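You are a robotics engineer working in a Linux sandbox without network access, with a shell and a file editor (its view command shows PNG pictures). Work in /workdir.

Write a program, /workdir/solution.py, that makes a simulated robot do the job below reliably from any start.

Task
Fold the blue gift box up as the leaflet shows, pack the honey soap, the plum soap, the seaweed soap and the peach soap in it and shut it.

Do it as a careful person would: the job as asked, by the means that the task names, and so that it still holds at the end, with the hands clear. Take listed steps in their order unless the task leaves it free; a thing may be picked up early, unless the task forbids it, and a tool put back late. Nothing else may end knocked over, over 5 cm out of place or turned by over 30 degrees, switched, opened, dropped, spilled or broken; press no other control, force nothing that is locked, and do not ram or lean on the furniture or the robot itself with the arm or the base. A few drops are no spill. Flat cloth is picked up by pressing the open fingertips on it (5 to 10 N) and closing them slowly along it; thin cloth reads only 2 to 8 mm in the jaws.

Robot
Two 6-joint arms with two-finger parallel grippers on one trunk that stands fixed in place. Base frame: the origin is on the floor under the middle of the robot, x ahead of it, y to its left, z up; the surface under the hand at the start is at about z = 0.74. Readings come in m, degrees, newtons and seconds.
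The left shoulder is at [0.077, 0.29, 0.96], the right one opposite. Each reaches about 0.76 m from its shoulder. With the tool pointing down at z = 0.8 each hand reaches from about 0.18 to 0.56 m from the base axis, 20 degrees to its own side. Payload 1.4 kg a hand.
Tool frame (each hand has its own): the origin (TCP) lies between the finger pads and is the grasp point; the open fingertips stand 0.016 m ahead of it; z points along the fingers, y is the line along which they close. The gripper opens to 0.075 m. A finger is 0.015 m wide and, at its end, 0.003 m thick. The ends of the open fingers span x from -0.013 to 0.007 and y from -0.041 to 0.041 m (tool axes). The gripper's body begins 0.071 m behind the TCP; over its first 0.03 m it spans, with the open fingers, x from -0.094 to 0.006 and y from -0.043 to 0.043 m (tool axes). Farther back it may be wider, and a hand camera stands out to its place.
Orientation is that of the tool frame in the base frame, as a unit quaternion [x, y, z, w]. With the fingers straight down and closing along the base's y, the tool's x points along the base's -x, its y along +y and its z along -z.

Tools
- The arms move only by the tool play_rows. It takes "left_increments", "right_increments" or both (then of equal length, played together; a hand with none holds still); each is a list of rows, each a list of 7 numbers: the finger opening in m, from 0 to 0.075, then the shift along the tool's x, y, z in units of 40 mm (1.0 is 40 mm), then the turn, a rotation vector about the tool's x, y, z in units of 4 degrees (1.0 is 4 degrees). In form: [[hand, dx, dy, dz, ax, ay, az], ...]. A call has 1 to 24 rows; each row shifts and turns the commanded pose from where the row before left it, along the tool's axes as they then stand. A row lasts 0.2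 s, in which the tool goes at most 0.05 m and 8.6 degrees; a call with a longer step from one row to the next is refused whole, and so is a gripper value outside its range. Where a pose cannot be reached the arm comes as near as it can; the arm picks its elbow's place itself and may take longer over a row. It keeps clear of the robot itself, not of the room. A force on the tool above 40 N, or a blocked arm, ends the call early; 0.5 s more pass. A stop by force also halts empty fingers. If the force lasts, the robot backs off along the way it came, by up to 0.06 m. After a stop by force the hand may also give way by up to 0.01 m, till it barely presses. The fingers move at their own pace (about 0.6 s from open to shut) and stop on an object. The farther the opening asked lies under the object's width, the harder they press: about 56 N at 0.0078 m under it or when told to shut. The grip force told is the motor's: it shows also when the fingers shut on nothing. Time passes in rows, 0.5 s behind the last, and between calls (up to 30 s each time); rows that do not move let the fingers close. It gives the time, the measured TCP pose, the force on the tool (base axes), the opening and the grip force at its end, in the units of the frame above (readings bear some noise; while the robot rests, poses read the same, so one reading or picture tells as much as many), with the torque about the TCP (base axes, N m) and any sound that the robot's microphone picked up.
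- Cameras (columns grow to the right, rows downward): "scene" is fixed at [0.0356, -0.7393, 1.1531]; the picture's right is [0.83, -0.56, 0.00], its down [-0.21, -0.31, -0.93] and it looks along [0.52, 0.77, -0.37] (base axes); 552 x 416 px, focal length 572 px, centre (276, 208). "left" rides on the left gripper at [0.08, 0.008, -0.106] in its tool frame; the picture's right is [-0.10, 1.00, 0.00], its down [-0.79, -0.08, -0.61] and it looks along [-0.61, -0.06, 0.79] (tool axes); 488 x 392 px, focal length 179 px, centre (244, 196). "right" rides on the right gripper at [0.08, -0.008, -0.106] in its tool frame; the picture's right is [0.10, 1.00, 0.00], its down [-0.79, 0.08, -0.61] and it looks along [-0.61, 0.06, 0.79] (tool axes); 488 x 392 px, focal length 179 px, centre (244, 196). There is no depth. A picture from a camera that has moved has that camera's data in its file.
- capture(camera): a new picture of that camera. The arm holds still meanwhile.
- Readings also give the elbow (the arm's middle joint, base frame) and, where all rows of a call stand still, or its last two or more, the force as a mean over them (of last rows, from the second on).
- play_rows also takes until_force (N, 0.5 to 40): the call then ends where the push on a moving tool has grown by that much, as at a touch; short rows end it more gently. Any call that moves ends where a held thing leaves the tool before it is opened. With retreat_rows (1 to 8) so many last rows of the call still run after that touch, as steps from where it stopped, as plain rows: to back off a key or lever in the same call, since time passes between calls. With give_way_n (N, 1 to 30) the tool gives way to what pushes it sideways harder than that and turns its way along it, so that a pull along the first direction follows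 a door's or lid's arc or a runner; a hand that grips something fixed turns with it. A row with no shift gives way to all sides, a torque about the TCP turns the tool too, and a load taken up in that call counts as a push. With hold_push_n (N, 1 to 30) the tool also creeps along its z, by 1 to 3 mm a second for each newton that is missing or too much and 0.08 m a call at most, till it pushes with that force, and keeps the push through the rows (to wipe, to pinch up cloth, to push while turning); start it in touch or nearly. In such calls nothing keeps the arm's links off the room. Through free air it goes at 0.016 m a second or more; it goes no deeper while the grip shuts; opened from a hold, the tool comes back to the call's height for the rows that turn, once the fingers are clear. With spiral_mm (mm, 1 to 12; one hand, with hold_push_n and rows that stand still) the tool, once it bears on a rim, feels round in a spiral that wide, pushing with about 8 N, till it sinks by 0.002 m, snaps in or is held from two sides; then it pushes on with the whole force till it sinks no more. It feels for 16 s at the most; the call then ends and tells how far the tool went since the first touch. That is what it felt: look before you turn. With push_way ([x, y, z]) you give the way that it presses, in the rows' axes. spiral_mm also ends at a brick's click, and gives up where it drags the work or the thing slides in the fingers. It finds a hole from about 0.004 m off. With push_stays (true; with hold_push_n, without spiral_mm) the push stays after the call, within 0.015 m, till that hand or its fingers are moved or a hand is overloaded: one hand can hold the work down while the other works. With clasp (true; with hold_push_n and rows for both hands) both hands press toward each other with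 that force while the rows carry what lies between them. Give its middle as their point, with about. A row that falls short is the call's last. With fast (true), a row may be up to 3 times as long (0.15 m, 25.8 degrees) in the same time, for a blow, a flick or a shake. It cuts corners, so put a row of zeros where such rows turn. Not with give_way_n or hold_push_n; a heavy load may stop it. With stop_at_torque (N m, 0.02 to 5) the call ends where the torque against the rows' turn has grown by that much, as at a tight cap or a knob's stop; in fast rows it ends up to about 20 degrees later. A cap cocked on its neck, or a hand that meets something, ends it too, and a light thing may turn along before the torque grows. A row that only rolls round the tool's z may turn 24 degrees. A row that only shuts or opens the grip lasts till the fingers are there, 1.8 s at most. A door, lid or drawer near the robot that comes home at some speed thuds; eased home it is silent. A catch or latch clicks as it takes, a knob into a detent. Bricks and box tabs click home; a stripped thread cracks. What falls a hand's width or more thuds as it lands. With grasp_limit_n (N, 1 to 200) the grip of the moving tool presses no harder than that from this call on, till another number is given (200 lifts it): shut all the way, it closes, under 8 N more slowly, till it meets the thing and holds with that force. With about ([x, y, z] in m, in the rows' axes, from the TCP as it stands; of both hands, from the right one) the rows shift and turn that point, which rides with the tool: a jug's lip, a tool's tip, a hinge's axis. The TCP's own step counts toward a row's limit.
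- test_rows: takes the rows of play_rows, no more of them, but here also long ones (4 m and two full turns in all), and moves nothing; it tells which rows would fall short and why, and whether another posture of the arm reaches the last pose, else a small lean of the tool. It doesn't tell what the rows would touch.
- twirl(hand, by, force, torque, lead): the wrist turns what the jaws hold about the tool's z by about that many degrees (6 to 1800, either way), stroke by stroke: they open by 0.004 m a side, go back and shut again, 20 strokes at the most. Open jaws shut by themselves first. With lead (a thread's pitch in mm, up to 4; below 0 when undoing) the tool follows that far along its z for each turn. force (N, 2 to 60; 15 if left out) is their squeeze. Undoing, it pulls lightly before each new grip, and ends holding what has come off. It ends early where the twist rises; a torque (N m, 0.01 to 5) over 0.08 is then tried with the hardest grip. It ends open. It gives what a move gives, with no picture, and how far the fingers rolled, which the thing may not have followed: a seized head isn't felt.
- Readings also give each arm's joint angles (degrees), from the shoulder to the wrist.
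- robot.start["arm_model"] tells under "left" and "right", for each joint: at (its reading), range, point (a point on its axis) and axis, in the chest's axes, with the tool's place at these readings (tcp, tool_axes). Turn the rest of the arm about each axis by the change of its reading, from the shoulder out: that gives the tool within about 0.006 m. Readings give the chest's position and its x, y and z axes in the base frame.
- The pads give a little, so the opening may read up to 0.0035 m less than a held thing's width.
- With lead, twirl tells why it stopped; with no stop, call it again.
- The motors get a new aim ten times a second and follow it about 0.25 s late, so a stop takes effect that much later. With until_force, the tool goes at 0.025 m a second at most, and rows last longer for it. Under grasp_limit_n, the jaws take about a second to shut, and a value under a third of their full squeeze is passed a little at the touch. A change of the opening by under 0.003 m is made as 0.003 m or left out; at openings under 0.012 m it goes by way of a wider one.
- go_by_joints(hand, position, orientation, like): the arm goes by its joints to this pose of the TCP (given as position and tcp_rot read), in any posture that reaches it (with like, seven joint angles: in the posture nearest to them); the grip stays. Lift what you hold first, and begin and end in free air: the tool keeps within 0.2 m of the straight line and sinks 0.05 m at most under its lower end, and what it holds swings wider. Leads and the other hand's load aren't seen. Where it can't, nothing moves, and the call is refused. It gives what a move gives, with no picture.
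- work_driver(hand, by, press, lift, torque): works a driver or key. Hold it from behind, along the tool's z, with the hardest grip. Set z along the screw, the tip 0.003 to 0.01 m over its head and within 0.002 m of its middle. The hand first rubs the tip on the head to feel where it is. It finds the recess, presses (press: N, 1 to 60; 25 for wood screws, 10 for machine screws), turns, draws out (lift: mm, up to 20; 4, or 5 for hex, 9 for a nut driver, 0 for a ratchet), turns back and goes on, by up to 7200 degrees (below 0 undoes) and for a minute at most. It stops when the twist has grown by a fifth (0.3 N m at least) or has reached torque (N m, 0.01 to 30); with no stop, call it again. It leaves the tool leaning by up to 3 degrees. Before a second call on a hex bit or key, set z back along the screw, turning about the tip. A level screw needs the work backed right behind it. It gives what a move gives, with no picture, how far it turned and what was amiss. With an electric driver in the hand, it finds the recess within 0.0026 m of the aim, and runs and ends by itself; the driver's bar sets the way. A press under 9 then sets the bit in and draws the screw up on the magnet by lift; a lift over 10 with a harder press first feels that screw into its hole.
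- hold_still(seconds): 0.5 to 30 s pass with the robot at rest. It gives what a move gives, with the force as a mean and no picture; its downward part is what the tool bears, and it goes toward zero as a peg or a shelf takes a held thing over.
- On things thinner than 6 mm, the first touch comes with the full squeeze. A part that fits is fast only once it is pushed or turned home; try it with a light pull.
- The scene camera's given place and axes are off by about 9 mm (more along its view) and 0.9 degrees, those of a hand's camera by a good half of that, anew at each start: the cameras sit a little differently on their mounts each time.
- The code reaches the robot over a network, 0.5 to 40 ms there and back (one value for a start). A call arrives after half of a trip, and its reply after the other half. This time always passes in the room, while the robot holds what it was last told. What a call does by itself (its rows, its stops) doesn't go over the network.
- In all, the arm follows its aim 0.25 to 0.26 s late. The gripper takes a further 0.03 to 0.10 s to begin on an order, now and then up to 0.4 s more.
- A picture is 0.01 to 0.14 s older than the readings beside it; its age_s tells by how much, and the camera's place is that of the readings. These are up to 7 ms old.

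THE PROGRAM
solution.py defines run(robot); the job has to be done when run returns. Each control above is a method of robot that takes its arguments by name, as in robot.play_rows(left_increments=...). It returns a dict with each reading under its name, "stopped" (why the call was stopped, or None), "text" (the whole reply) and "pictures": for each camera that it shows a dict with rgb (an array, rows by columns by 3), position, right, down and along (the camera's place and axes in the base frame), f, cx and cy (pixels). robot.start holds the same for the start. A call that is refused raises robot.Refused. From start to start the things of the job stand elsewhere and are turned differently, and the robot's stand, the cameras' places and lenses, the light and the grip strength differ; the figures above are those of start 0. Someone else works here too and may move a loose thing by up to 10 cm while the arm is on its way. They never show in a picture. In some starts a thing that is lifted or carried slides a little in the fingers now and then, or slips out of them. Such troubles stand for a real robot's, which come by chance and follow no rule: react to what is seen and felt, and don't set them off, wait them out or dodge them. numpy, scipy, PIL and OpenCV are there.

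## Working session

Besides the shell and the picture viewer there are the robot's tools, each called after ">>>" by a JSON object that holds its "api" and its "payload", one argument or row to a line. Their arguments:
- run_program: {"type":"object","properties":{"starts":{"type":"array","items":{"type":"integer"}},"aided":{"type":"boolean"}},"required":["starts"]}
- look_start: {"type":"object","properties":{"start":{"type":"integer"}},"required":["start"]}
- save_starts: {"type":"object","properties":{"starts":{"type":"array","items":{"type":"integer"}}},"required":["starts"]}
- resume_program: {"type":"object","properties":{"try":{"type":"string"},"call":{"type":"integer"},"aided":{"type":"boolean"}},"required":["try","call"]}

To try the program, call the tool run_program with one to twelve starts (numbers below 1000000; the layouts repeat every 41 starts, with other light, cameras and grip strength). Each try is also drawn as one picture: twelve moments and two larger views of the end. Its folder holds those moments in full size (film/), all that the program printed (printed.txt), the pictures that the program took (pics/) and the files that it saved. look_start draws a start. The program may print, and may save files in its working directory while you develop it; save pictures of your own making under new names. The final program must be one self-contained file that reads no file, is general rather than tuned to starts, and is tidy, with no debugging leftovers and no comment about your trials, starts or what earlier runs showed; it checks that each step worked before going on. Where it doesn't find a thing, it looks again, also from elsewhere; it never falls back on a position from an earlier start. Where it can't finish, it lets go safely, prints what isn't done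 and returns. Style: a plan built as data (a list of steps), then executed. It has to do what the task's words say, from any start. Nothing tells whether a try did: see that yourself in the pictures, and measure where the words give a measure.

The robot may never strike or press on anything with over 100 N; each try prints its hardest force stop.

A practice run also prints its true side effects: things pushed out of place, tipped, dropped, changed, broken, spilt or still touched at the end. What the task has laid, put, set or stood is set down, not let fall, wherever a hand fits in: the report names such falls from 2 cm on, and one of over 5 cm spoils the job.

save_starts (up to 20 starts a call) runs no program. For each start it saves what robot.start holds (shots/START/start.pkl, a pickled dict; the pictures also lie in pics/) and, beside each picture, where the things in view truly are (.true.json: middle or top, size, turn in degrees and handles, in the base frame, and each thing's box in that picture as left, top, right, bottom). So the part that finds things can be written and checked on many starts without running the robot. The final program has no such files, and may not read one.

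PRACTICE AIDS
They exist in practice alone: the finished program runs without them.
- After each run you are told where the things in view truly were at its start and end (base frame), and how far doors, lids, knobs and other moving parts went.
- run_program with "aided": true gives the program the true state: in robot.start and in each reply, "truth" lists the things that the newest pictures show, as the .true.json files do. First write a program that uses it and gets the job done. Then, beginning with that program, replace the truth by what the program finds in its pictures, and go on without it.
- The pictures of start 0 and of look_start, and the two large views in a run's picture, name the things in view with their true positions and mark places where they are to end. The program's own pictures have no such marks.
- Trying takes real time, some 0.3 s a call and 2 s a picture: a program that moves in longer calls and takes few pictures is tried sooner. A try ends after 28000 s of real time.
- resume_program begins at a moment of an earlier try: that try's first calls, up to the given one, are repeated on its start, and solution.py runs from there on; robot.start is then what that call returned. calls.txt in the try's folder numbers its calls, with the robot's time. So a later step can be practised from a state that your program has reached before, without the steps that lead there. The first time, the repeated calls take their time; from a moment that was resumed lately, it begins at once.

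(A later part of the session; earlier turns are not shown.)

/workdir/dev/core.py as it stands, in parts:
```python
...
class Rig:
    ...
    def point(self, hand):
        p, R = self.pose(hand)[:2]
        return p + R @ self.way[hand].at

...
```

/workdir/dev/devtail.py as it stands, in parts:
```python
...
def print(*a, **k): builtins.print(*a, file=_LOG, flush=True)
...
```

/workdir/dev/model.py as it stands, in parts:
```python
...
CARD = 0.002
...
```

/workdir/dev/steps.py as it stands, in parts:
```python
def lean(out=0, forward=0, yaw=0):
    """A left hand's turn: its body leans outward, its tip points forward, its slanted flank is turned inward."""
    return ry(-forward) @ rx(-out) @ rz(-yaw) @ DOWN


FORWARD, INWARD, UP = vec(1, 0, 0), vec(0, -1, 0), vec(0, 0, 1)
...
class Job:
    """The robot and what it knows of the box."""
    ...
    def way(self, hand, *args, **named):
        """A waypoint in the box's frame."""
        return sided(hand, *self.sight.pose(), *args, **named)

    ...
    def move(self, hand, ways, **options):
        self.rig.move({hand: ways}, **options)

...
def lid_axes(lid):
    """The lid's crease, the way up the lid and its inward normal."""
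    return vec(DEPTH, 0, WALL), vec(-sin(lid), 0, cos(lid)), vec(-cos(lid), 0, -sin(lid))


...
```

```bash
cd /workdir; grep -E 'EXP|FAILED|DONE' runs/116_start37/log.txt | cut -c1-200; ls runs/113_start32/pics | grep png | tail -80 | head -44 | tr '\n' ' '; sed -n 420,500p runs/113_start32/calls.txt | awk '{printf "%s:%s:%s ", $1,$2,substr($4,1,1)}'
```

```text
EXP (9, 0.7) yaw 95->50 [array([0.175, 0.112]), array([-0.086,  0.   ])]
EXP    got 83 l slip[  22. -188.] e[28.  6.  0.] F[ 1. -0. -1.] r slip[3. 9.] e[-10.  11.   4.] F[ -2.   3. -10.]
EXP (9, 0.7) yaw 83->95 [array([0.175, 0.   ]), array([-0.086,  0.   ])]
EXP    got 87 l slip[-13.  27.] e[ 19. -14.  -0.] F[ 1. -1. -1.] r slip[-2. -9.] e[19. -5.  4.] F[ 4. -1. -8.]
EXP (12, 0.7) yaw 87->50 [array([0.175, 0.112]), array([-0.086,  0.   ])]
EXP    got 63 l slip[ 41. -94.] e[33. 10. -1.] F[ 3. -0. -2.] r slip[-1. 12.] e[-18.   9.   3.] F[ -4.   3. -14.]
EXP (12, 0.7) yaw 63->95 [array([0.175, 0.112]), array([-0.086,  0.   ])]
EXP    got 93 l slip[-14.  20.] e[-13. -10.  -2.] F[-3. -4. -9.] r slip[ -8. -24.] e[23. -6.  3.] F[  6.  -0. -10.]
EXP (9, 0.5) yaw 93->50 [array([0.175, 0.112]), array([-0.086,  0.   ])]
EXP    got 68 l slip[ 11. -21.] e[-39.   0.  -3.] F[  9.   0. -14.] r slip[ 8. 18.] e[10.  1.  4.] F[ -4.   4. -10.]
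EXP (9, 0.5) yaw 68->95 [array([0.175, 0.   ]), array([-0.086,  0.   ])]
EXP    got 80 l slip[-6. 24.] e[ 6. -1. -3.] F[-6.  0. -5.] r slip[  1. -15.] e[-23.   3.   3.] F[  9.   1. -14.]
EXP (12, 0.5) yaw 80->50 [array([0.175, 0.112]), array([-0.086,  0.   ])]
EXP    got 68 l slip[  6. -10.] e[-51.   0.  -3.] F[ 11.   0. -18.] r slip[ 5. 13.] e[14. -4.  3.] F[ -5.   5. -13.]
EXP (12, 0.5) yaw 66->95 [array([0.175, 0.   ]), array([-0.086,  0.   ])]
EXP    got 79 l slip[-6. 29.] e[ 5. -2. -4.] F[-8.  0. -7.] r slip[  2. -12.] e[-28.   3.   2.] F[ 11.   1. -17.]
EXP (16, 0.6) yaw 79->50 [array([0.175, 0.112]), array([-0.086,  0.   ])]
EXP    got 57 l slip[ 12. -22.] e[-9.  5. -2.] F[ 11.   0. -16.] r slip[-1. 15.] e[-16.   7.   2.] F[ -5.   5. -17.]
EXP (16, 0.6) yaw 57->95 [array([0.175, 0.112]), array([-0.086,  0.   ])]
EXP    got 91 l slip[-16.  26.] e[-10.  -7.  -3.] F[ -5.  -4. -12.] r slip[ -5. -26.] e[22. -6.  3.] F[  8.   1. -14.]
EXP (6, 0.7) yaw 91->50 [array([0.175, 0.112]), array([-0.086,  0.   ])]
EXP    got 66 l slip[ 24. -74.] e[ 9.  2. -1.] F[ 3.  0. -3.] r slip[ 3. 15.] e[-2.  6.  4.] F[-2.  2. -7.]
EXP (6, 0.7) yaw 66->95 [array([0.175, 0.   ]), array([-0.086,  0.   ])]
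EXP    got 83 l slip[-6. 21.] e[ 2. -1. -2.] F[-4. -1. -4.] r slip[ -1. -29.] e[-2. -0.  3.] F[ 6.  1. -8.]
DONE 4 t225
362_left.png 363_right.png 364_scene.png 366_left.png 368_left.png 370_left.png 372_left.png 378_left.png 379_right.png 380_scene.png 387_left.png 390_right.png 392_right.png 394_right.png 396_right.png 404_left.png 405_right.png 406_scene.png 413_right.png 416_left.png 418_left.png 420_left.png 422_left.png 428_left.png 429_right.png 430_scene.png 437_left.png 440_right.png 442_right.png 444_right.png 446_right.png 452_left.png 453_right.png 454_scene.png 461_right.png 464_left.png 465_right.png 466_scene.png 473_left.png 474_right.png 475_scene.png 481_left.png 482_right.png 483_scene.png 420:664.2:p 421:665.3:p 422:666.8:p 423:667.7:p 424:669.5:p 425:670.2:p 426:670.2:c 427:672.8:p 428:679.2:p 429:679.2:c 430:679.2:c 431:679.2:c 432:682.2:p 433:683.1:p 434:684.0:p 435:684.9:p 436:688.2:p 437:690.0:p 438:690.0:c 439:690.0:c 440:690.0:c 441:693.2:p 442:697.1:p 443:698.5:p 444:700.6:p 445:701.9:p 446:701.9:c 447:701.9:c 448:702.0:c 449:703.5:p 450:706.1:p 451:709.6:p 452:711.7:p 453:711.7:c 454:711.8:c 455:711.8:c 456:714.8:p 457:715.7:p 458:716.6:p 459:717.6:p 460:720.9:p 461:722.6:p 462:722.6:c 463:722.6:c 464:722.7:c 465:725.9:p 466:729.8:p 467:730.9:p 468:733.1:p 469:734.4:p 470:734.4:c 471:734.4:c 472:734.5:c 473:737.3:p 474:740.9:p 475:740.9:c 476:740.9:c 477:740.9:c 478:744.6:p 479:745.7:p 480:746.9:p 481:747.6:p 482:750.1:p 483:754.6:p 484:755.9:p 485:756.8:p 486:757.7:p 487:758.8:p 488:759.9:p 489:760.8:p 490:761.8:p 491:762.9:p 492:762.9:c 493:762.9:c 494:762.9:c 495:764.7:p 496:765.8:p 497:766.7:p 498:767.6:p 499:770.7:p 500:772.6:p 
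```

```bash
cd /workdir; dev/L 114_start37 3 | cut -c1-170 | head -70; cat runs/113_start37/printed.txt; cat runs/113_start38/printed.txt
```

```text
== 114_start37
STEP 3 slide #69
  m#70 drag:898 l [175 112  17] e[0 0 0] F[0 0 0] g0.0/38.5 r [-86   0  17] e[1 3 4] F[ 1  0 -2] g0.0/0.1 
  m#71 drag:899 l [175 112   2] e[-3  1 -1] F[ 0  0 -4] g0.0/38.2 r [-86   0   2] e[0 3 3] F[ 1  0 -7] g0.0/0.1 
  m#72 drag:900 l [166 -35   2] e[14 -4  0] F[ 2 -1 -2] g0.0/38.9 r [-93  82   2] e[2 8 4] F[-3  0 -7] g0.0/0.5 
  L#75 t92 drag:903 (346 41 82.0) [-15.1  -2.3  -1. ] q0.90/423
  m#76 drag:910 l [185 -61  32] e[-3  0 -5] F[0 0 3] g0.0/38.5 r [-84   8  32] e[-2 -1 -4] F[ 0 -1  2] g0.0/0.1 
  m#77 slide:882 l [202 -50 105] e[-2 -1 -5] F[0 0 2] g0.0/39.2 r [-107    9  104] e[-4  2 -2] F[ 0 -1  2] g0.0/0.1 
  L#80 t96 slide:883 (349 41 82.3) [-12.1  -2.1  -0.7] q0.93/602
  m#81 drag:898 l [175 112  17] e[0 0 2] F[ 1  0 -2] g0.0/38.8 r [-86   0  17] e[0 3 3] F[ 1  0 -2] g0.0/0.0 
  m#82 drag:899 l [175 112   2] e[-3  2 -2] F[ 0  0 -4] g0.0/38.4 r [-86   0   2] e[1 2 3] F[ 1  1 -8] g0.0/0.0 
  m#83 drag:900 l [175 -60   2] e[ 6 -5 -1] F[ 1 -2 -3] g0.0/38.4 r [-89  45   2] e[0 6 3] F[-3  1 -8] g0.0/0.5 
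  L#86 t106 drag:903 (327 41 70.6) [-15.1  -1.3  -0.4] q0.91/419
  m#87 drag:910 l [188 -50  32] e[-4  1 -6] F[0 0 3] g0.0/38.4 r [-83   8  32] e[-1 -2 -3] F[0 0 2] g0.0/0.0 
  m#88 slide:882 l [203 -36 105] e[-2  0 -6] F[-1  0  3] g0.0/38.8 r [-106    3  104] e[-3  1 -2] F[ 0 -1  1] g0.0/0.1 
  L#91 t110 slide:883 (330 41 70.8) [-12.   -2.2  -0.2] q0.90/587
  m#92 drag:898 l [ 80 114  17] e[-1 -1  1] F[ 1  0 -1] g0.0/38.5 r [ -80 -114   17] e[0 4 4] F[ 1  0 -2] g0.0/0.1 
  m#93 drag:899 l [ 80 114   2] e[-4  2 -1] F[ 1  0 -5] g0.0/38.6 r [ -80 -114    2] e[-1  4  3] F[ 1  0 -7] g0.0/0.0 
  m#95 drag:900 l [119 -20   2] e[10 -3 -1] F[ 2  0 -3] g0.0/38.4 r [-157  -58    2] e[2 4 2] F[-3 -1 -7] g0.0/0.5 
  L#98 t122 drag:903 (352 15 31.8) [-15.3  -0.3  -0.2] q0.96/484
  m#99 drag:909 l [127  63   2] e[-2 -2 -1] F[ 4 -1 -5] g0.0/37.9 r [ -98 -104    2] e[2 3 2] F[-3 -1 -7] g0.0/0.1 
  L#102 t124 drag:903 (358 13 25.9) [-15.8   0.5  -0.1] q0.93/502
  m#103 drag:909 l [121  68   2] e[-1 -2 -1] F[ 4 -1 -6] g0.0/38.6 r [ -96 -107    2] e[3 1 2] F[-3 -2 -7] g0.0/0.2 
  L#106 t125 drag:903 (361 9 23.5) [-15.7  -0.8  -0.5] q0.92/495
  m#107 drag:910 l [115  76  32] e[-5  2 -8] F[0 0 3] g0.0/38.1 r [ -90 -107   32] e[-1 -1 -3] F[0 0 2] g0.0/0.0 
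  m#108 slide:882 l [116  96 105] e[-4 -2 -7] F[0 0 3] g0.0/39.4 r [-102 -122  105] e[-1  3 -3] F[ 0 -1  3] g0.0/0.2 
  L#111 t128 slide:883 (364 8 23.5) [-13.2  -2.4  -0.5] q0.97/662
  m#112 drag:898 l [  0 126  17] e[-1 -1  0] F[0 0 0] g0.0/38.5 r [   0 -126   17] e[0 4 3] F[ 1  0 -2] g0.0/0.1 
  m#113 drag:899 l [  0 126   2] e[-3  0 -1] F[ 1  0 -6] g0.0/38.3 r [   0 -126    2] e[-1  4  2] F[ 1  0 -7] g0.0/0.0 
  m#114 drag:900 l [ 59 103   2] e[ 4  0 -1] F[ 4  0 -5] g0.0/39.0 r [ -41 -128    2] e[2 6 2] F[-4 -2 -6] g0.0/0.0 
  L#117 t136 drag:903 (370 1 7.5) [-16.1  -1.6  -0.5] q0.95/572
  m#118 drag:909 l [ 50 119   2] e[ 1 -1  0] F[ 4  0 -5] g0.0/38.7 r [ -17 -123    2] e[3 3 2] F[-4 -1 -7] g0.0/0.1 
  L#121 t138 drag:903 (373 2 4.0) [-15.3  -0.6   0. ] q0.95/555
  m#122 drag:909 l [ 63 115   2] e[ 0 -1 -1] F[ 4  0 -5] g0.0/38.8 r [ -17 -126    2] e[3 2 2] F[-3 -2 -7] g0.0/0.0 
  L#125 t139 drag:903 (378 0 -0.0) [-15.2  -1.6  -0. ] q0.96/526
  m#126 drag:910 l [ 49 119  32] e[-6  1 -9] F[0 0 4] g0.0/38.7 r [ -10 -123   32] e[-4 -1 -3] F[0 0 1] g0.0/0.0 
  m#127 slide:882 l [ 43 139 105] e[-3 -1 -7] F[0 0 3] g0.0/38.3 r [ -16 -142  105] e[-4  3 -4] F[ 0 -1  2] g0.0/0.0 
  L#130 t142 slide:883 (380 -1 -0.0) [-13.2  -2.7  -0. ] q0.97/683
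DONE 4 t142
Trying to slide the blank into place, a move fell short.
Trying to slide the blank into place, a move fell short.
Trying to slide the blank into place, the box is not where it was expected.
Trying to slide the blank into place, a move fell short.
While letting go, a move fell short.
While going aside, a move fell short.
Not done: slide the blank into place; lift the right inner wall; lift the left inner wall; lift the back wall; lift the front wall; fold the back wall up; fold the front wall up; fold the right front ear in; fold the right back ear in; fold the left front ear in; fold the left back ear in; draw the back wall upright; roll and lock the right wall; roll and lock the left wall; let go of the box; pack the honey soap; pack the plum soap; pack the seaweed soap; pack the peach soap; fold the wings and the tuck, and shut the lid.
Trying to slide the blank into place, a move fell short.
The box is folded, packed and shut.
```

```bash
cd /workdir; python - <<'E'
import cv2,numpy as np
d='runs/113_start32/pics/'
names=['505_left','506_right','507_scene','510_left','511_right','512_scene','527_left','528_right','529_scene']
import os
print(sorted(f for f in os.listdir(d) if f.endswith('png'))[-52:])
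ims=[cv2.resize(cv2.imread(d+n+'.png'),(520,400)) for n in names]
cv2.imwrite('v/a.png',np.vstack([np.hstack(ims[i:i+3]) for i in (0,3,6)]))
E
```

```text
['442_right.png', '444_right.png', '446_right.png', '452_left.png', '453_right.png', '454_scene.png', '461_right.png', '464_left.png', '465_right.png', '466_scene.png', '473_left.png', '474_right.png', '475_scene.png', '481_left.png', '482_right.png', '483_scene.png', '488_left.png', '489_right.png', '490_scene.png', '497_left.png', '498_right.png', '499_scene.png', '505_left.png', '506_right.png', '507_scene.png', '510_left.png', '511_right.png', '512_scene.png', '527_left.png', '528_right.png', '529_scene.png', '538_left.png', '539_right.png', '540_scene.png', '551_left.png', '552_right.png', '553_scene.png', '555_left.png', '556_right.png', '557_scene.png', '568_left.png', '569_right.png', '570_scene.png', '572_left.png', '573_right.png', '574_scene.png', '585_left.png', '586_right.png', '587_scene.png', '589_left.png', '590_right.png', '591_scene.png']
```

View /workdir/v/a.png

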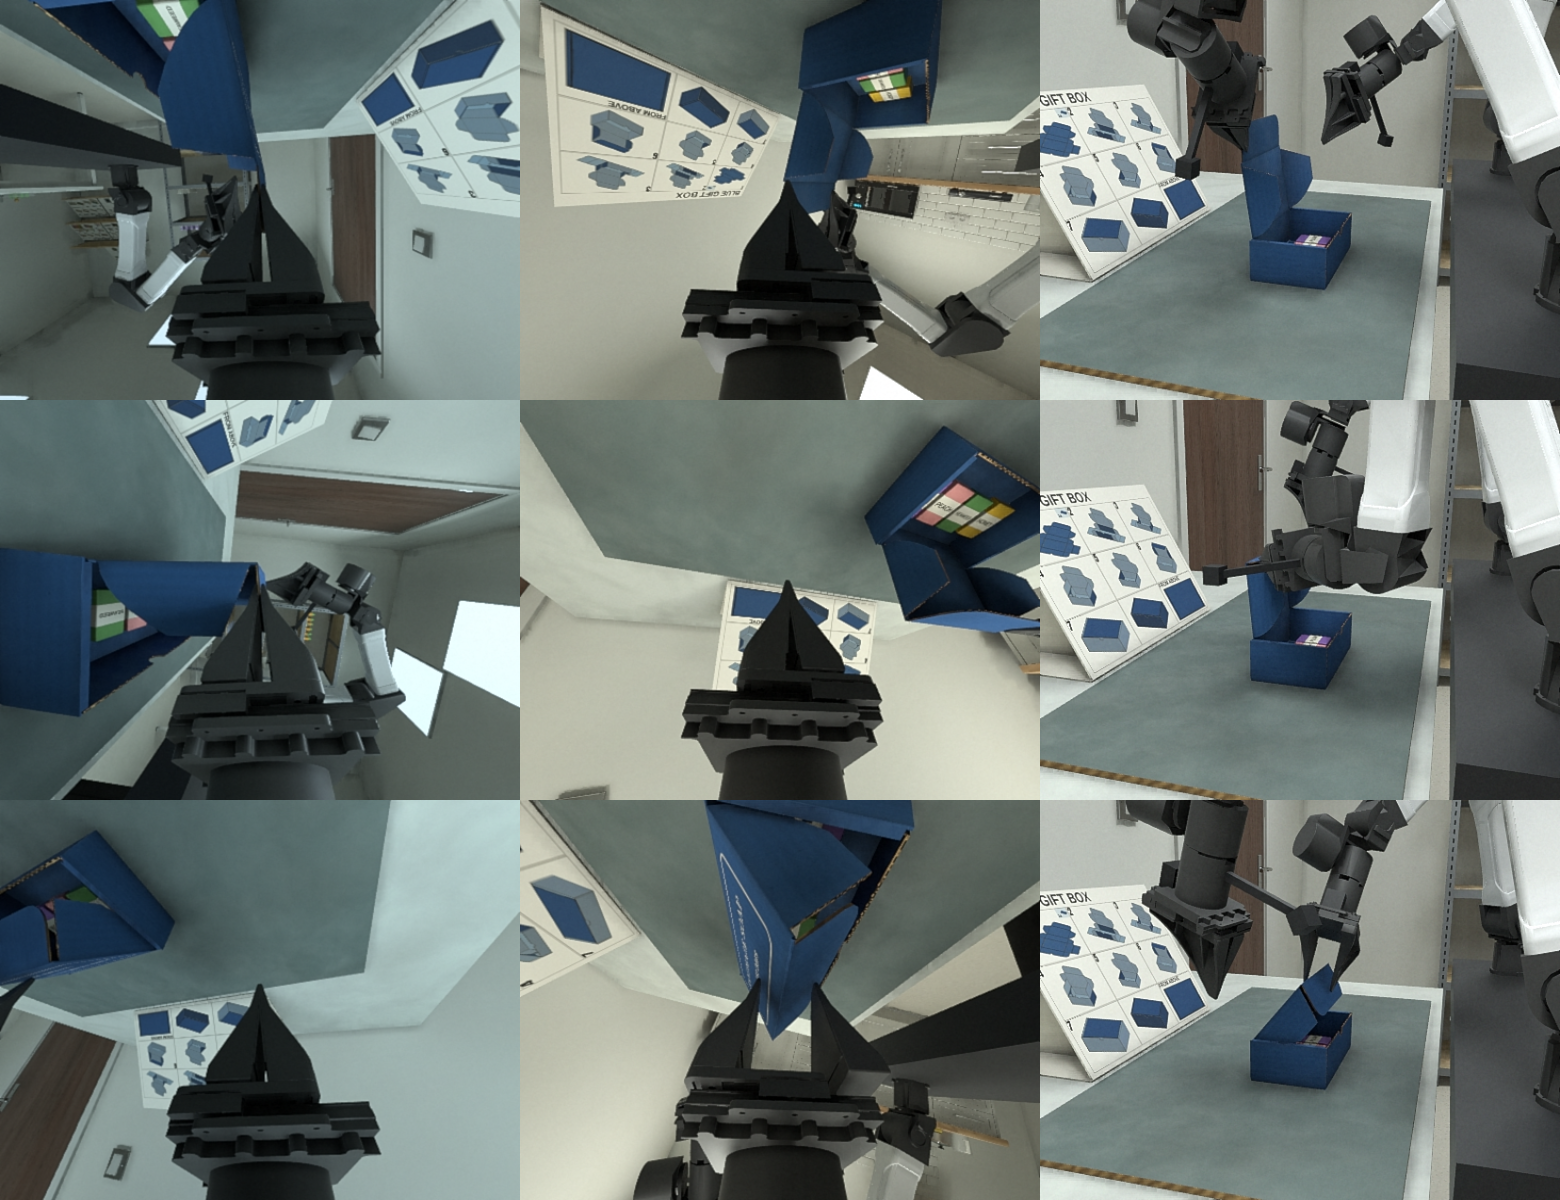

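```bash
cd /workdir; python - <<'E'
import cv2,numpy as np
d='runs/113_start32/pics/'
def crop(n,box): 
    im=cv2.imread(d+n+'.png'); im=im[box[1]:box[3],box[0]:box[2]]; im=cv2.resize(im,(520,400),interpolation=cv2.INTER_CUBIC); return (255*(im/255.)**0.6).astype(np.uint8)
ims=[crop('538_left',(0,0,260,200)),crop('539_right',(228,0,488,200)),crop('540_scene',(200,200,356,320)),crop('527_left',(0,0,260,200)),crop('528_right',(130,0,416,220)),crop('529_scene',(180,160,380,314))]
cv2.imwrite('v/a.png',np.vstack([np.hstack(ims[i:i+3]) for i in (0,3)]))
E
```

```text
(no output)
```

View /workdir/v/a.png

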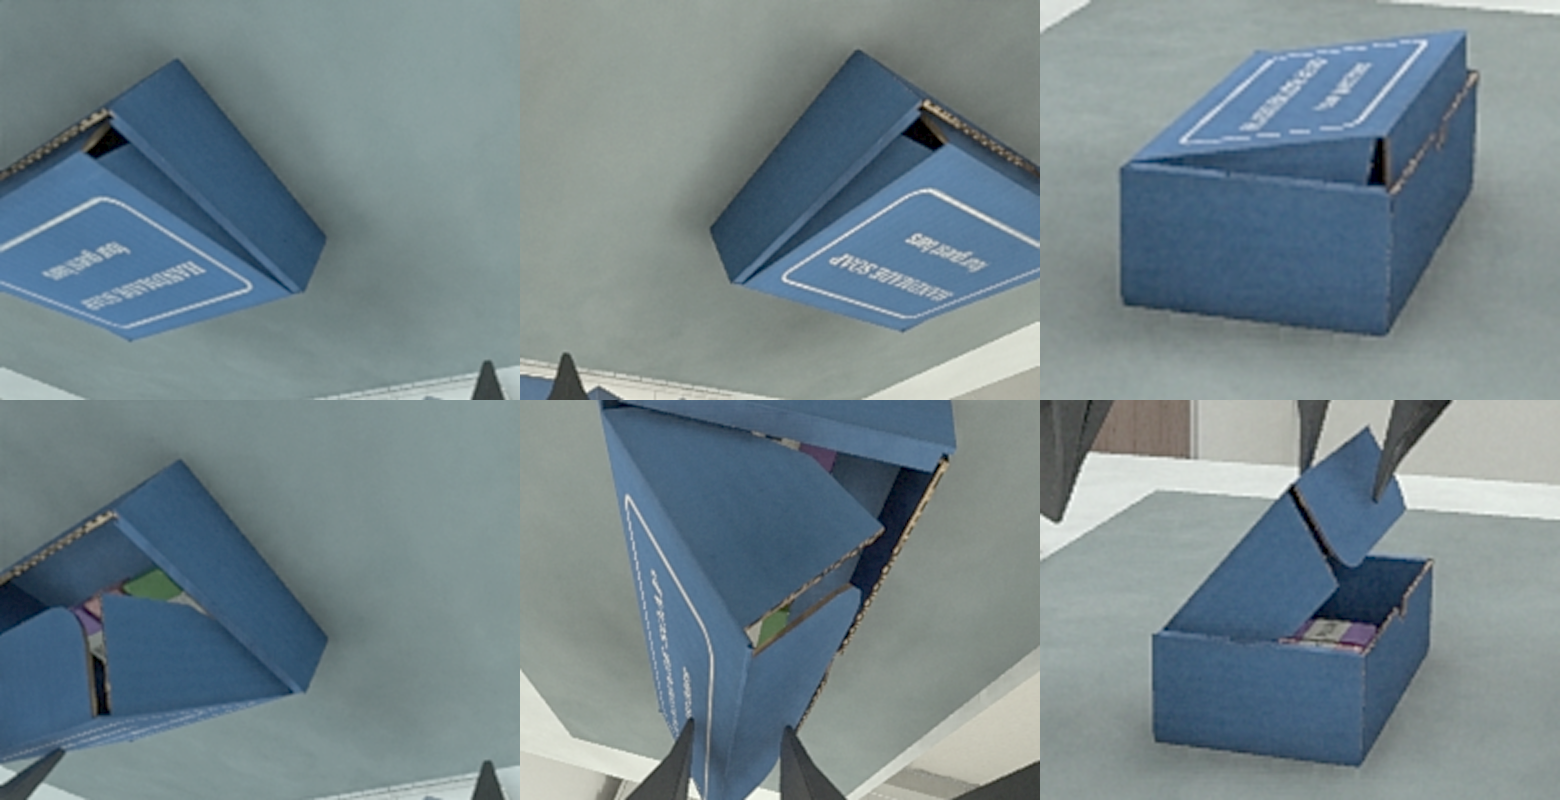

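```bash
cd /workdir; cat dev/mk.py | head -40; grep -h -E 'shut_lid|wedge_lid' runs/10[4-9]*/log.txt runs/11[0-2]*/log.txt | grep 'L#' | cut -c1-120 | awk '{$1="";$2="";$4="";$5="";$6="";print}' | sed 's/\[.*\]//' | paste - - | head -50
```

```text
"""mk.py [try step] [stop=N] [first=N] [watch=a,b|a-b] [help=0]: builds the development solution.py"""
import sys, glob, pickle, base64, os, zlib
a = [x for x in sys.argv[1:] if '=' not in x]; kw = dict(x.split('=') for x in sys.argv[1:] if '=' in x)
sts = []
for name, k in zip(a[::2], a[1::2]):
    for d in ([sorted(glob.glob('/workdir/runs/*'))[-1]] if name == 'last' else sorted(glob.glob('/workdir/runs/%s' % name) or glob.glob('/workdir/runs/%s*' % name))):
        st = pickle.load(open(d + '/states.pkl', 'rb')).get(int(k))
        if st: sts.append(st); print('resume', os.path.basename(d), 'call', st['n'])
state = base64.b64encode(zlib.compress(pickle.dumps(sts))).decode() if sts else ''
parts = kw.get('parts', 'core,model,vision,steps').split(',')
watch = [k for w in kw.get('watch', '').split(',') if w for k in range(int(w.split('-')[0]), int(w.split('-')[-1]) + 1)]
src = ''.join(open('/workdir/dev/%s.py' % p).read() for p in parts + ['devtail']) + '\nSTATE = %r\nSTOP = %s\nFIRST = %s\nWATCH = %s\nHELP = %s\nSPLIT = %s\nCAM = %r\n' % (state, kw.get('stop', 99), kw.get('first'), watch, kw.get('help', 0), kw.get('split', 0), kw.get('cam'))
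src += 'RETRY = %s\nFORCE = [%s]\n' % (kw.get('retry', 1), kw.get('force', ''))
compile(src, 's', 'exec'); open('/workdir/solution.py', 'w').write(src)
  wedge_lid:1627     q0.80/794 L=39 T=114 !rw 97/89 !lt 87/95	  shut_lid:1651     q0.88/600 L=91 T=94 !rw 97/89 !T 94/88 !li 89/84 !lt 87/95
  wedge_lid:1627     q0.85/644 L=35 T=112 !lt 86/94 !li 91/85	  shut_lid:1651     q0.93/403 L=88 T=108 !lt 86/94 !li 91/85 !T 108/88
  wedge_lid:1627     q0.80/701 L=39 T=107	  wedge_lid:1627     q0.83/730 L=40 T=113
  shut_lid:1651     q0.93/564 L=88 T=120 !T 120/88	  wedge_lid:1627     q0.76/747 L=30 T=117 !lw 95/89 !rw 84/89
  shut_lid:1651     q0.87/550 L=88 T=120 !lw 95/89 !rw 84/89 !T 120/89	  wedge_lid:1627     q0.73/746 L=33 T=115
  shut_lid:1651     q0.90/590 L=88 T=121 !T 121/88	  wedge_lid:1627     q0.80/607 L=36 T=109
  shut_lid:1651     q0.85/452 L=86 T=117 !L 86/92 !T 117/88	  wedge_lid:1627     q0.73/744 L=36 T=107 !rw 84/90
  shut_lid:1651     q0.83/622 L=88 T=101 !rw 84/90 !T 101/88	  wedge_lid:1627     q0.78/733 L=37 T=110 !rw 95/89
  shut_lid:1651     q0.87/550 L=88 T=106 !rw 95/89 !T 106/88	  wedge_lid:1627     q0.76/688 L=36 T=112 !lt 87/94
  shut_lid:1651     q0.86/526 L=89 T=99 !lt 87/94 !T 99/88	  wedge_lid:1627     q0.78/726 L=34 T=115
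  shut_lid:1651     q0.93/566 L=88 T=120 !T 120/88	  wedge_lid:1627     q0.87/794 L=37 T=114 !rw 94/88 !lw 94/88 !lt 87/94
  shut_lid:1651     q0.91/566 L=91 T=86 !rw 94/89 !lt 87/93	  wedge_lid:1627     q0.83/643 L=37 T=110
  shut_lid:1651     q0.93/503 L=89 T=102 !T 102/88	  wedge_lid:1627     q0.77/705 L=36 T=106 !rt 88/94
  wedge_lid:1627     q0.79/750 L=38 T=109 !rt 88/94	  shut_lid:1651     q0.87/530 L=86 T=96 !rt 88/94 !T 96/88
  wedge_lid:1627     q0.81/694 L=38 T=107 !lt 89/96	  shut_lid:1651     q0.95/480 L=90 T=91 !lt 89/96
  wedge_lid:1627     q0.79/654 L=36 T=109	  shut_lid:1651     q0.97/474 L=90 T=120 !T 120/88
  wedge_lid:1627     q0.78/568 L=40 T=111	  shut_lid:1651     q0.90/417 L=89 T=93
  wedge_lid:1627     q0.76/622 L=38 T=109 !lt 87/95	  shut_lid:1651     q0.95/528 L=89 T=122 !li 89/84 !lt 87/95 !T 122/88
  wedge_lid:1627     q0.78/681 L=37 T=108 !lt 87/94 !lw 81/89	  shut_lid:1651     q0.91/471 L=90 T=89 !lt 87/94 !lw 81/89
  wedge_lid:1627     q0.80/774 L=35 T=110	  shut_lid:1651     q0.91/583 L=88 T=122 !T 122/88
  wedge_lid:1627     q0.87/679 L=38 T=112	  shut_lid:1651     q0.86/532 L=88 T=114 !T 114/88
  wedge_lid:1627     q0.78/704 L=37 T=108	  shut_lid:1651     q0.87/550 L=89 T=102 !T 102/88
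  wedge_lid:1627     q0.73/728 L=37 T=108 !lw 94/89	  shut_lid:1651     q0.88/573 L=88 T=94 !lw 94/89 !T 94/88
  wedge_lid:1627     q0.72/738 L=39 T=108 !rw 84/89 !lw 94/89	  shut_lid:1651     q0.92/544 L=90 T=87 !rw 84/89
  wedge_lid:1627     q0.85/743 L=39 T=107	  wedge_lid:1627     q0.88/772 L=42 T=115
  shut_lid:1651     q0.91/485 L=89 T=88	
```

```bash
cd /workdir; cat > dev/x_lid.py <<'E'


def run(robot):
    job = Job(robot); rig = job.rig
    def T(tag):
        t = {}
        for c in ('scene', 'left'):
            t.update({a['name']: a for a in robot.capture(camera=c)['truth']})
        print(tag, {k[14:]: v['now'] for k, v in t.items() if 'now' in v and ('lid' in k or 'tuck' in k or 'front wall' in k or 'back wall' in k)}, (rig.point('right') - rig.way['right'].p).round(3))
        return t
    t = T('start'); b = t['blue gift box']; print(b)
    job.sight.box[:3] = *b['centre'][:2], b['yaw'] + 90
    hand = 'right'
    def on_top(lid, press=0.0, lift=0.0, r=0.085):
        crease, up, normal = lid_axes(lid)
        return job.way(hand, crease + r * up - CARD * normal - 0.015 * INWARD + lift * UP, lean(28, 14, 90), push=press * normal)
    for f in (3, 6, 12, 22):
        job.move(hand, [on_top(78, lift=0.06), on_top(78, lift=0.01)])
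        job.move(hand, [on_top(90, 2), on_top(90, f)], step=0.005)
        T('press %d' % f)
        job.move(hand, [on_top(90), on_top(90, lift=0.06)], step=0.01)
        T('  free')
E
cat dev/core.py dev/model.py dev/vision.py dev/steps.py dev/x_lid.py > solution.py
```

```text
(no output)
```

>>> {"api": "resume_program", "payload": {
  "try": "113_start32",
  "call": 503,
  "aided": true
}}

```text
start 32: the program ran to its end; ended at 805 s after 30 calls; force stops 0; side effects: none; picture: runs/117_start32/film.png
truly, at the start (base frame, m): blue gift box middle [0.344, -0.06, 0.75], turned -90.0 degrees; honey soap middle [0.224, 0.203, 0.758], turned -102.0 degrees; blue gift box inside top [0.348, -0.06, 0.751], turned -90.0 degrees; plum soap middle [0.242, -0.4, 0.758], turned 25.0 degrees; seaweed soap middle [0.494, 0.175, 0.758], turned 73.0 degrees; peach soap middle [0.374, -0.391, 0.758], turned -61.0 degrees; blue gift box left front ear middle [0.26, 0.058, 0.75], turned to -0.0 degrees (shut 90.0, open 0.0); blue gift box front wall middle [0.258, -0.06, 0.75], turned to 0.0 degrees (shut 90.0, open 0.0); blue gift box left outer wall middle [0.344, 0.066, 0.75], turned to 0.0 degrees (shut 90.0, open 0.0); blue gift box right wall top middle [0.344, -0.218, 0.75], turned to -0.0 degrees (shut 90.0, open 0.0); blue gift box right inner wall middle [0.344, -0.25, 0.75], turned to -0.0 degrees (shut 90.0, open 0.0); blue gift box left wall top middle [0.344, 0.098, 0.75], turned to -0.0 degrees (shut 90.0, open 0.0); blue gift box right outer wall middle [0.344, -0.186, 0.75], turned to 0.0 degrees (shut 90.0, open 0.0); blue gift box right front ear middle [0.26, -0.178, 0.75], turned to -0.0 degrees (shut 90.0, open 0.0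); blue gift box left inner wall middle [0.344, 0.13, 0.75], turned to -0.0 degrees (shut 90.0, open 0.0); blue gift box right back ear middle [0.428, -0.178, 0.75], turned to 0.0 degrees (shut 90.0, open 0.0)
truly, at the end (base frame, m): blue gift box middle [0.386, -0.004, 0.75], turned -90.0 degrees; plum soap middle [0.386, -0.065, 0.76], turned 180.0 degrees; blue gift box lid middle [0.388, -0.004, 0.821], turned to 79.1 degrees (shut 90.0, open 0.0); blue gift box tuck flap middle [0.333, -0.003, 0.805], turned to 97.6 degrees (shut 90.0, open 0.0); blue gift box right wall top middle [0.385, -0.097, 0.81], turned to 89.9 degrees (shut 90.0, open 0.0); blue gift box front wall middle [0.329, -0.003, 0.78], turned to 89.0 degrees (shut 90.0, open 0.0); blue gift box right lid wing middle [0.382, -0.092, 0.799], turned to 88.8 degrees (shut 90.0, open 0.0); blue gift box right outer wall middle [0.385, -0.1, 0.78], turned to 89.5 degrees (shut 90.0, open 0.0); blue gift box back wall middle [0.442, -0.004, 0.78], turned to 89.3 degrees (shut 90.0, open 0.0); blue gift box left wall top middle [0.386, 0.09, 0.81], turned to 86.3 degrees (shut 90.0, open 0.0); blue gift box left lid wing middle [0.383, 0.084, 0.799], turned to 89.9 degrees (shut 90.0, open 0.0); blue gift box left outer wall middle [0.386, 0.092, 0.78], turned to 89.6 degrees (shut 90.0, open 0.0); gift box work board middle [0.428, -0.06, 0.744], turned -90.0 degrees; gift box leaflet middle [0.768, -0.06, 0.873], turned -90.0 degrees
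truly, parts that move: blue gift box left front ear turns from 90 (shut) to 0 (open) degrees: -0 at the start, -78.1 to 172 on the way, 89.5 at the end; blue gift box front wall turns from 90 (shut) to 0 (open) degrees: 0 at the start, 0 to 165.4 on the way, 89 at the end; blue gift box left outer wall turns from 90 (shut) to 0 (open) degrees: 0 at the start, 0 to 90.5 on the way, 89.6 at the end; blue gift box right wall top turns from 90 (shut) to 0 (open) degrees: -0 at the start, -0.4 to 91.1 on the way, 89.9 at the end; blue gift box right inner wall turns from 90 (shut) to 0 (open) degrees: -0 at the start, -0 to 129.7 on the way, 89.4 at the end; blue gift box left wall top turns from 90 (shut) to 0 (open) degrees: -0 at the start, -0.2 to 87.6 on the way, 86.3 at the end; blue gift box right outer wall turns from 90 (shut) to 0 (open) degrees: 0 at the start, 0 to 90.5 on the way, 89.5 at the end; blue gift box right front ear turns from 90 (shut) to 0 (open) degrees: -0 at the start, -78.1 to 172 on the way, 89.5 at the end
start {'right lid wing': 88.8, 'left lid wing': 90.1} [0. 0. 0.]
{'name': 'blue gift box', 'centre': [0.386, -0.004, 0.75], 'size': [0.191, 0.112, 0.002], 'yaw': -90.0, 'tilt': 0, 'foot_top_z': [0.749, 0.751]}
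press 3 {'lid': 78.3, 'tuck flap': 98.5, 'front wall': 88.9, 'right lid wing': 88.8, 'back wall': 90.4} [ 0.006 -0.     0.014]
  free {'lid': 78.1, 'tuck flap': 98.6, 'front wall': 88.9, 'right lid wing': 88.8, 'back wall': 90.3} [ 0.001 -0.004 -0.002]
press 6 {'lid': 78.7, 'tuck flap': 98.2, 'front wall': 89.0, 'right lid wing': 88.8, 'back wall': 90.2} [0.006 0.    0.013]
  free {'lid': 78.5, 'tuck flap': 98.2, 'front wall': 89.0, 'right lid wing': 88.8, 'back wall': 89.9} [ 0.001 -0.004 -0.002]
press 12 {'lid': 79.0, 'tuck flap': 97.9, 'front wall': 89.0, 'right lid wing': 88.8, 'back wall': 89.9} [ 0.005 -0.001  0.012]
  free {'lid': 78.8, 'tuck flap': 97.9, 'front wall': 89.0, 'right lid wing': 88.8, 'back wall': 89.6} [ 0.002 -0.004 -0.003]
press 22 {'lid': 79.4, 'tuck flap': 97.6, 'front wall': 89.0, 'right lid wing': 88.8, 'back wall': 89.6} [ 0.001 -0.007  0.004]
  free {'lid': 79.1, 'tuck flap': 97.6, 'front wall': 89.0, 'right lid wing': 88.8, 'back wall': 89.3} [ 0.002 -0.003 -0.003]
```

```bash
cd /workdir; python - <<'E'
import cv2,numpy as np
d='runs/113_start32/pics/'
def crop(n,box=(60,0,420,280)): 
    im=cv2.imread(d+n+'.png'); im=im[box[1]:box[3],box[0]:box[2]]; im=cv2.resize(im,(520,400),interpolation=cv2.INTER_CUBIC); return (255*(im/255.)**0.6).astype(np.uint8)
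ims=[crop(n) for n in ('387_left','405_right','413_right','428_left','437_left','461_right')]
cv2.imwrite('v/a.png',np.vstack([np.hstack(ims[i:i+3]) for i in (0,3)]))
E
grep -h '  soap' runs/10*/log.txt runs/11[0-2]*/log.txt | awk '{print}' | sed 's/[][]/ /g' | awk '{printf "%d,%d ", $2,$3} NR%24==0{print ""}'
```

```text
-1,62 1,-61 2,20 1,-18 -3,64 -3,-66 -3,19 0,-21 -1,61 3,-61 -6,28 3,-20 -2,64 2,-59 -3,25 1,-19 1,59 -1,-65 -2,17 -1,-24 0,61 -1,-62 -2,24 -1,-26 
-2,65 3,-59 -3,25 3,-20 1,58 -2,-63 0,17 0,-20 2,61 0,-62 -1,22 1,-21 -1,64 -2,-65 -4,22 1,-23 -2,64 2,-60 -5,29 1,-21 2,60 -3,-63 1,19 -1,-22 
0,62 -3,-62 -1,23 -2,-21 2,62 -1,-65 3,18 1,-21 2,61 1,-59 0,23 2,-18 -1,61 3,-63 -4,21 2,-23 4,59 1,-61 1,20 -2,-24 -2,61 2,-57 -2,22 1,-22 
-1,60 0,-65 -3,19 0,-22 -3,64 1,-63 -6,20 2,-16 -1,61 -4,66 3,-58 -4,24 1,-22 1,60 1,-66 0,21 2,-20 -1,60 0,-63 2,22 -1,-25 0,67 0,-61 0,24 
0,-20 -1,61 1,-59 -5,17 -3,-32 0,62 2,-60 0,19 2,-19 1,61 0,-62 0,28 2,-21 -1,63 -1,-65 -2,26 2,-20 -3,61 2,-68 -3,20 1,-22 -2,62 2,-59 -3,23 
2,-20 1,-59 -2,20 0,-20 -1,18 1,-20 -3,63 -2,-65 -3,20 -2,-20 -4,63 1,-60 -6,27 0,-21 1,57 3,-59 -6,23 5,-20 1,63 2,-61 1,23 0,-21 2,61 2,-60 
-2,27 1,-19 -1,66 1,-60 1,23 1,-18 0,61 1,-61 0,23 -1,-22 -2,61 1,-61 -3,18 3,-22 -1,64 0,-62 -1,24 0,-18 0,62 1,-64 -1,23 1,-20 -1,61 1,-65 
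-5,25 0,-18 0,65 -1,-66 2,24 0,-20 -3,66 0,-64 -4,27 -1,-19 0,62 -1,-67 -3,24 0,-19 -3,60 -2,-49 -4,19 -2,-13 -1,64 -1,-52 -1,19 1,-13 -2,66 0,-64 
-3,20 0,-21 -3,56 -3,-59 -1,25 -2,-20 -1,63 3,-61 -2,26 2,-18 1,64 -2,-63 2,21 -2,-23 -3,56 -2,-65 -2,62 -2,-65 0,25 -3,-18 -3,66 0,-61 -2,22 0,-19 
2,54 2,-61 -2,11 -1,-32 -2,50 -1,-58 -2,19 1,-10 1,19 0,-19 -1,62 0,-57 -1,27 1,-16 2,60 2,-61 -1,23 3,-19 
```

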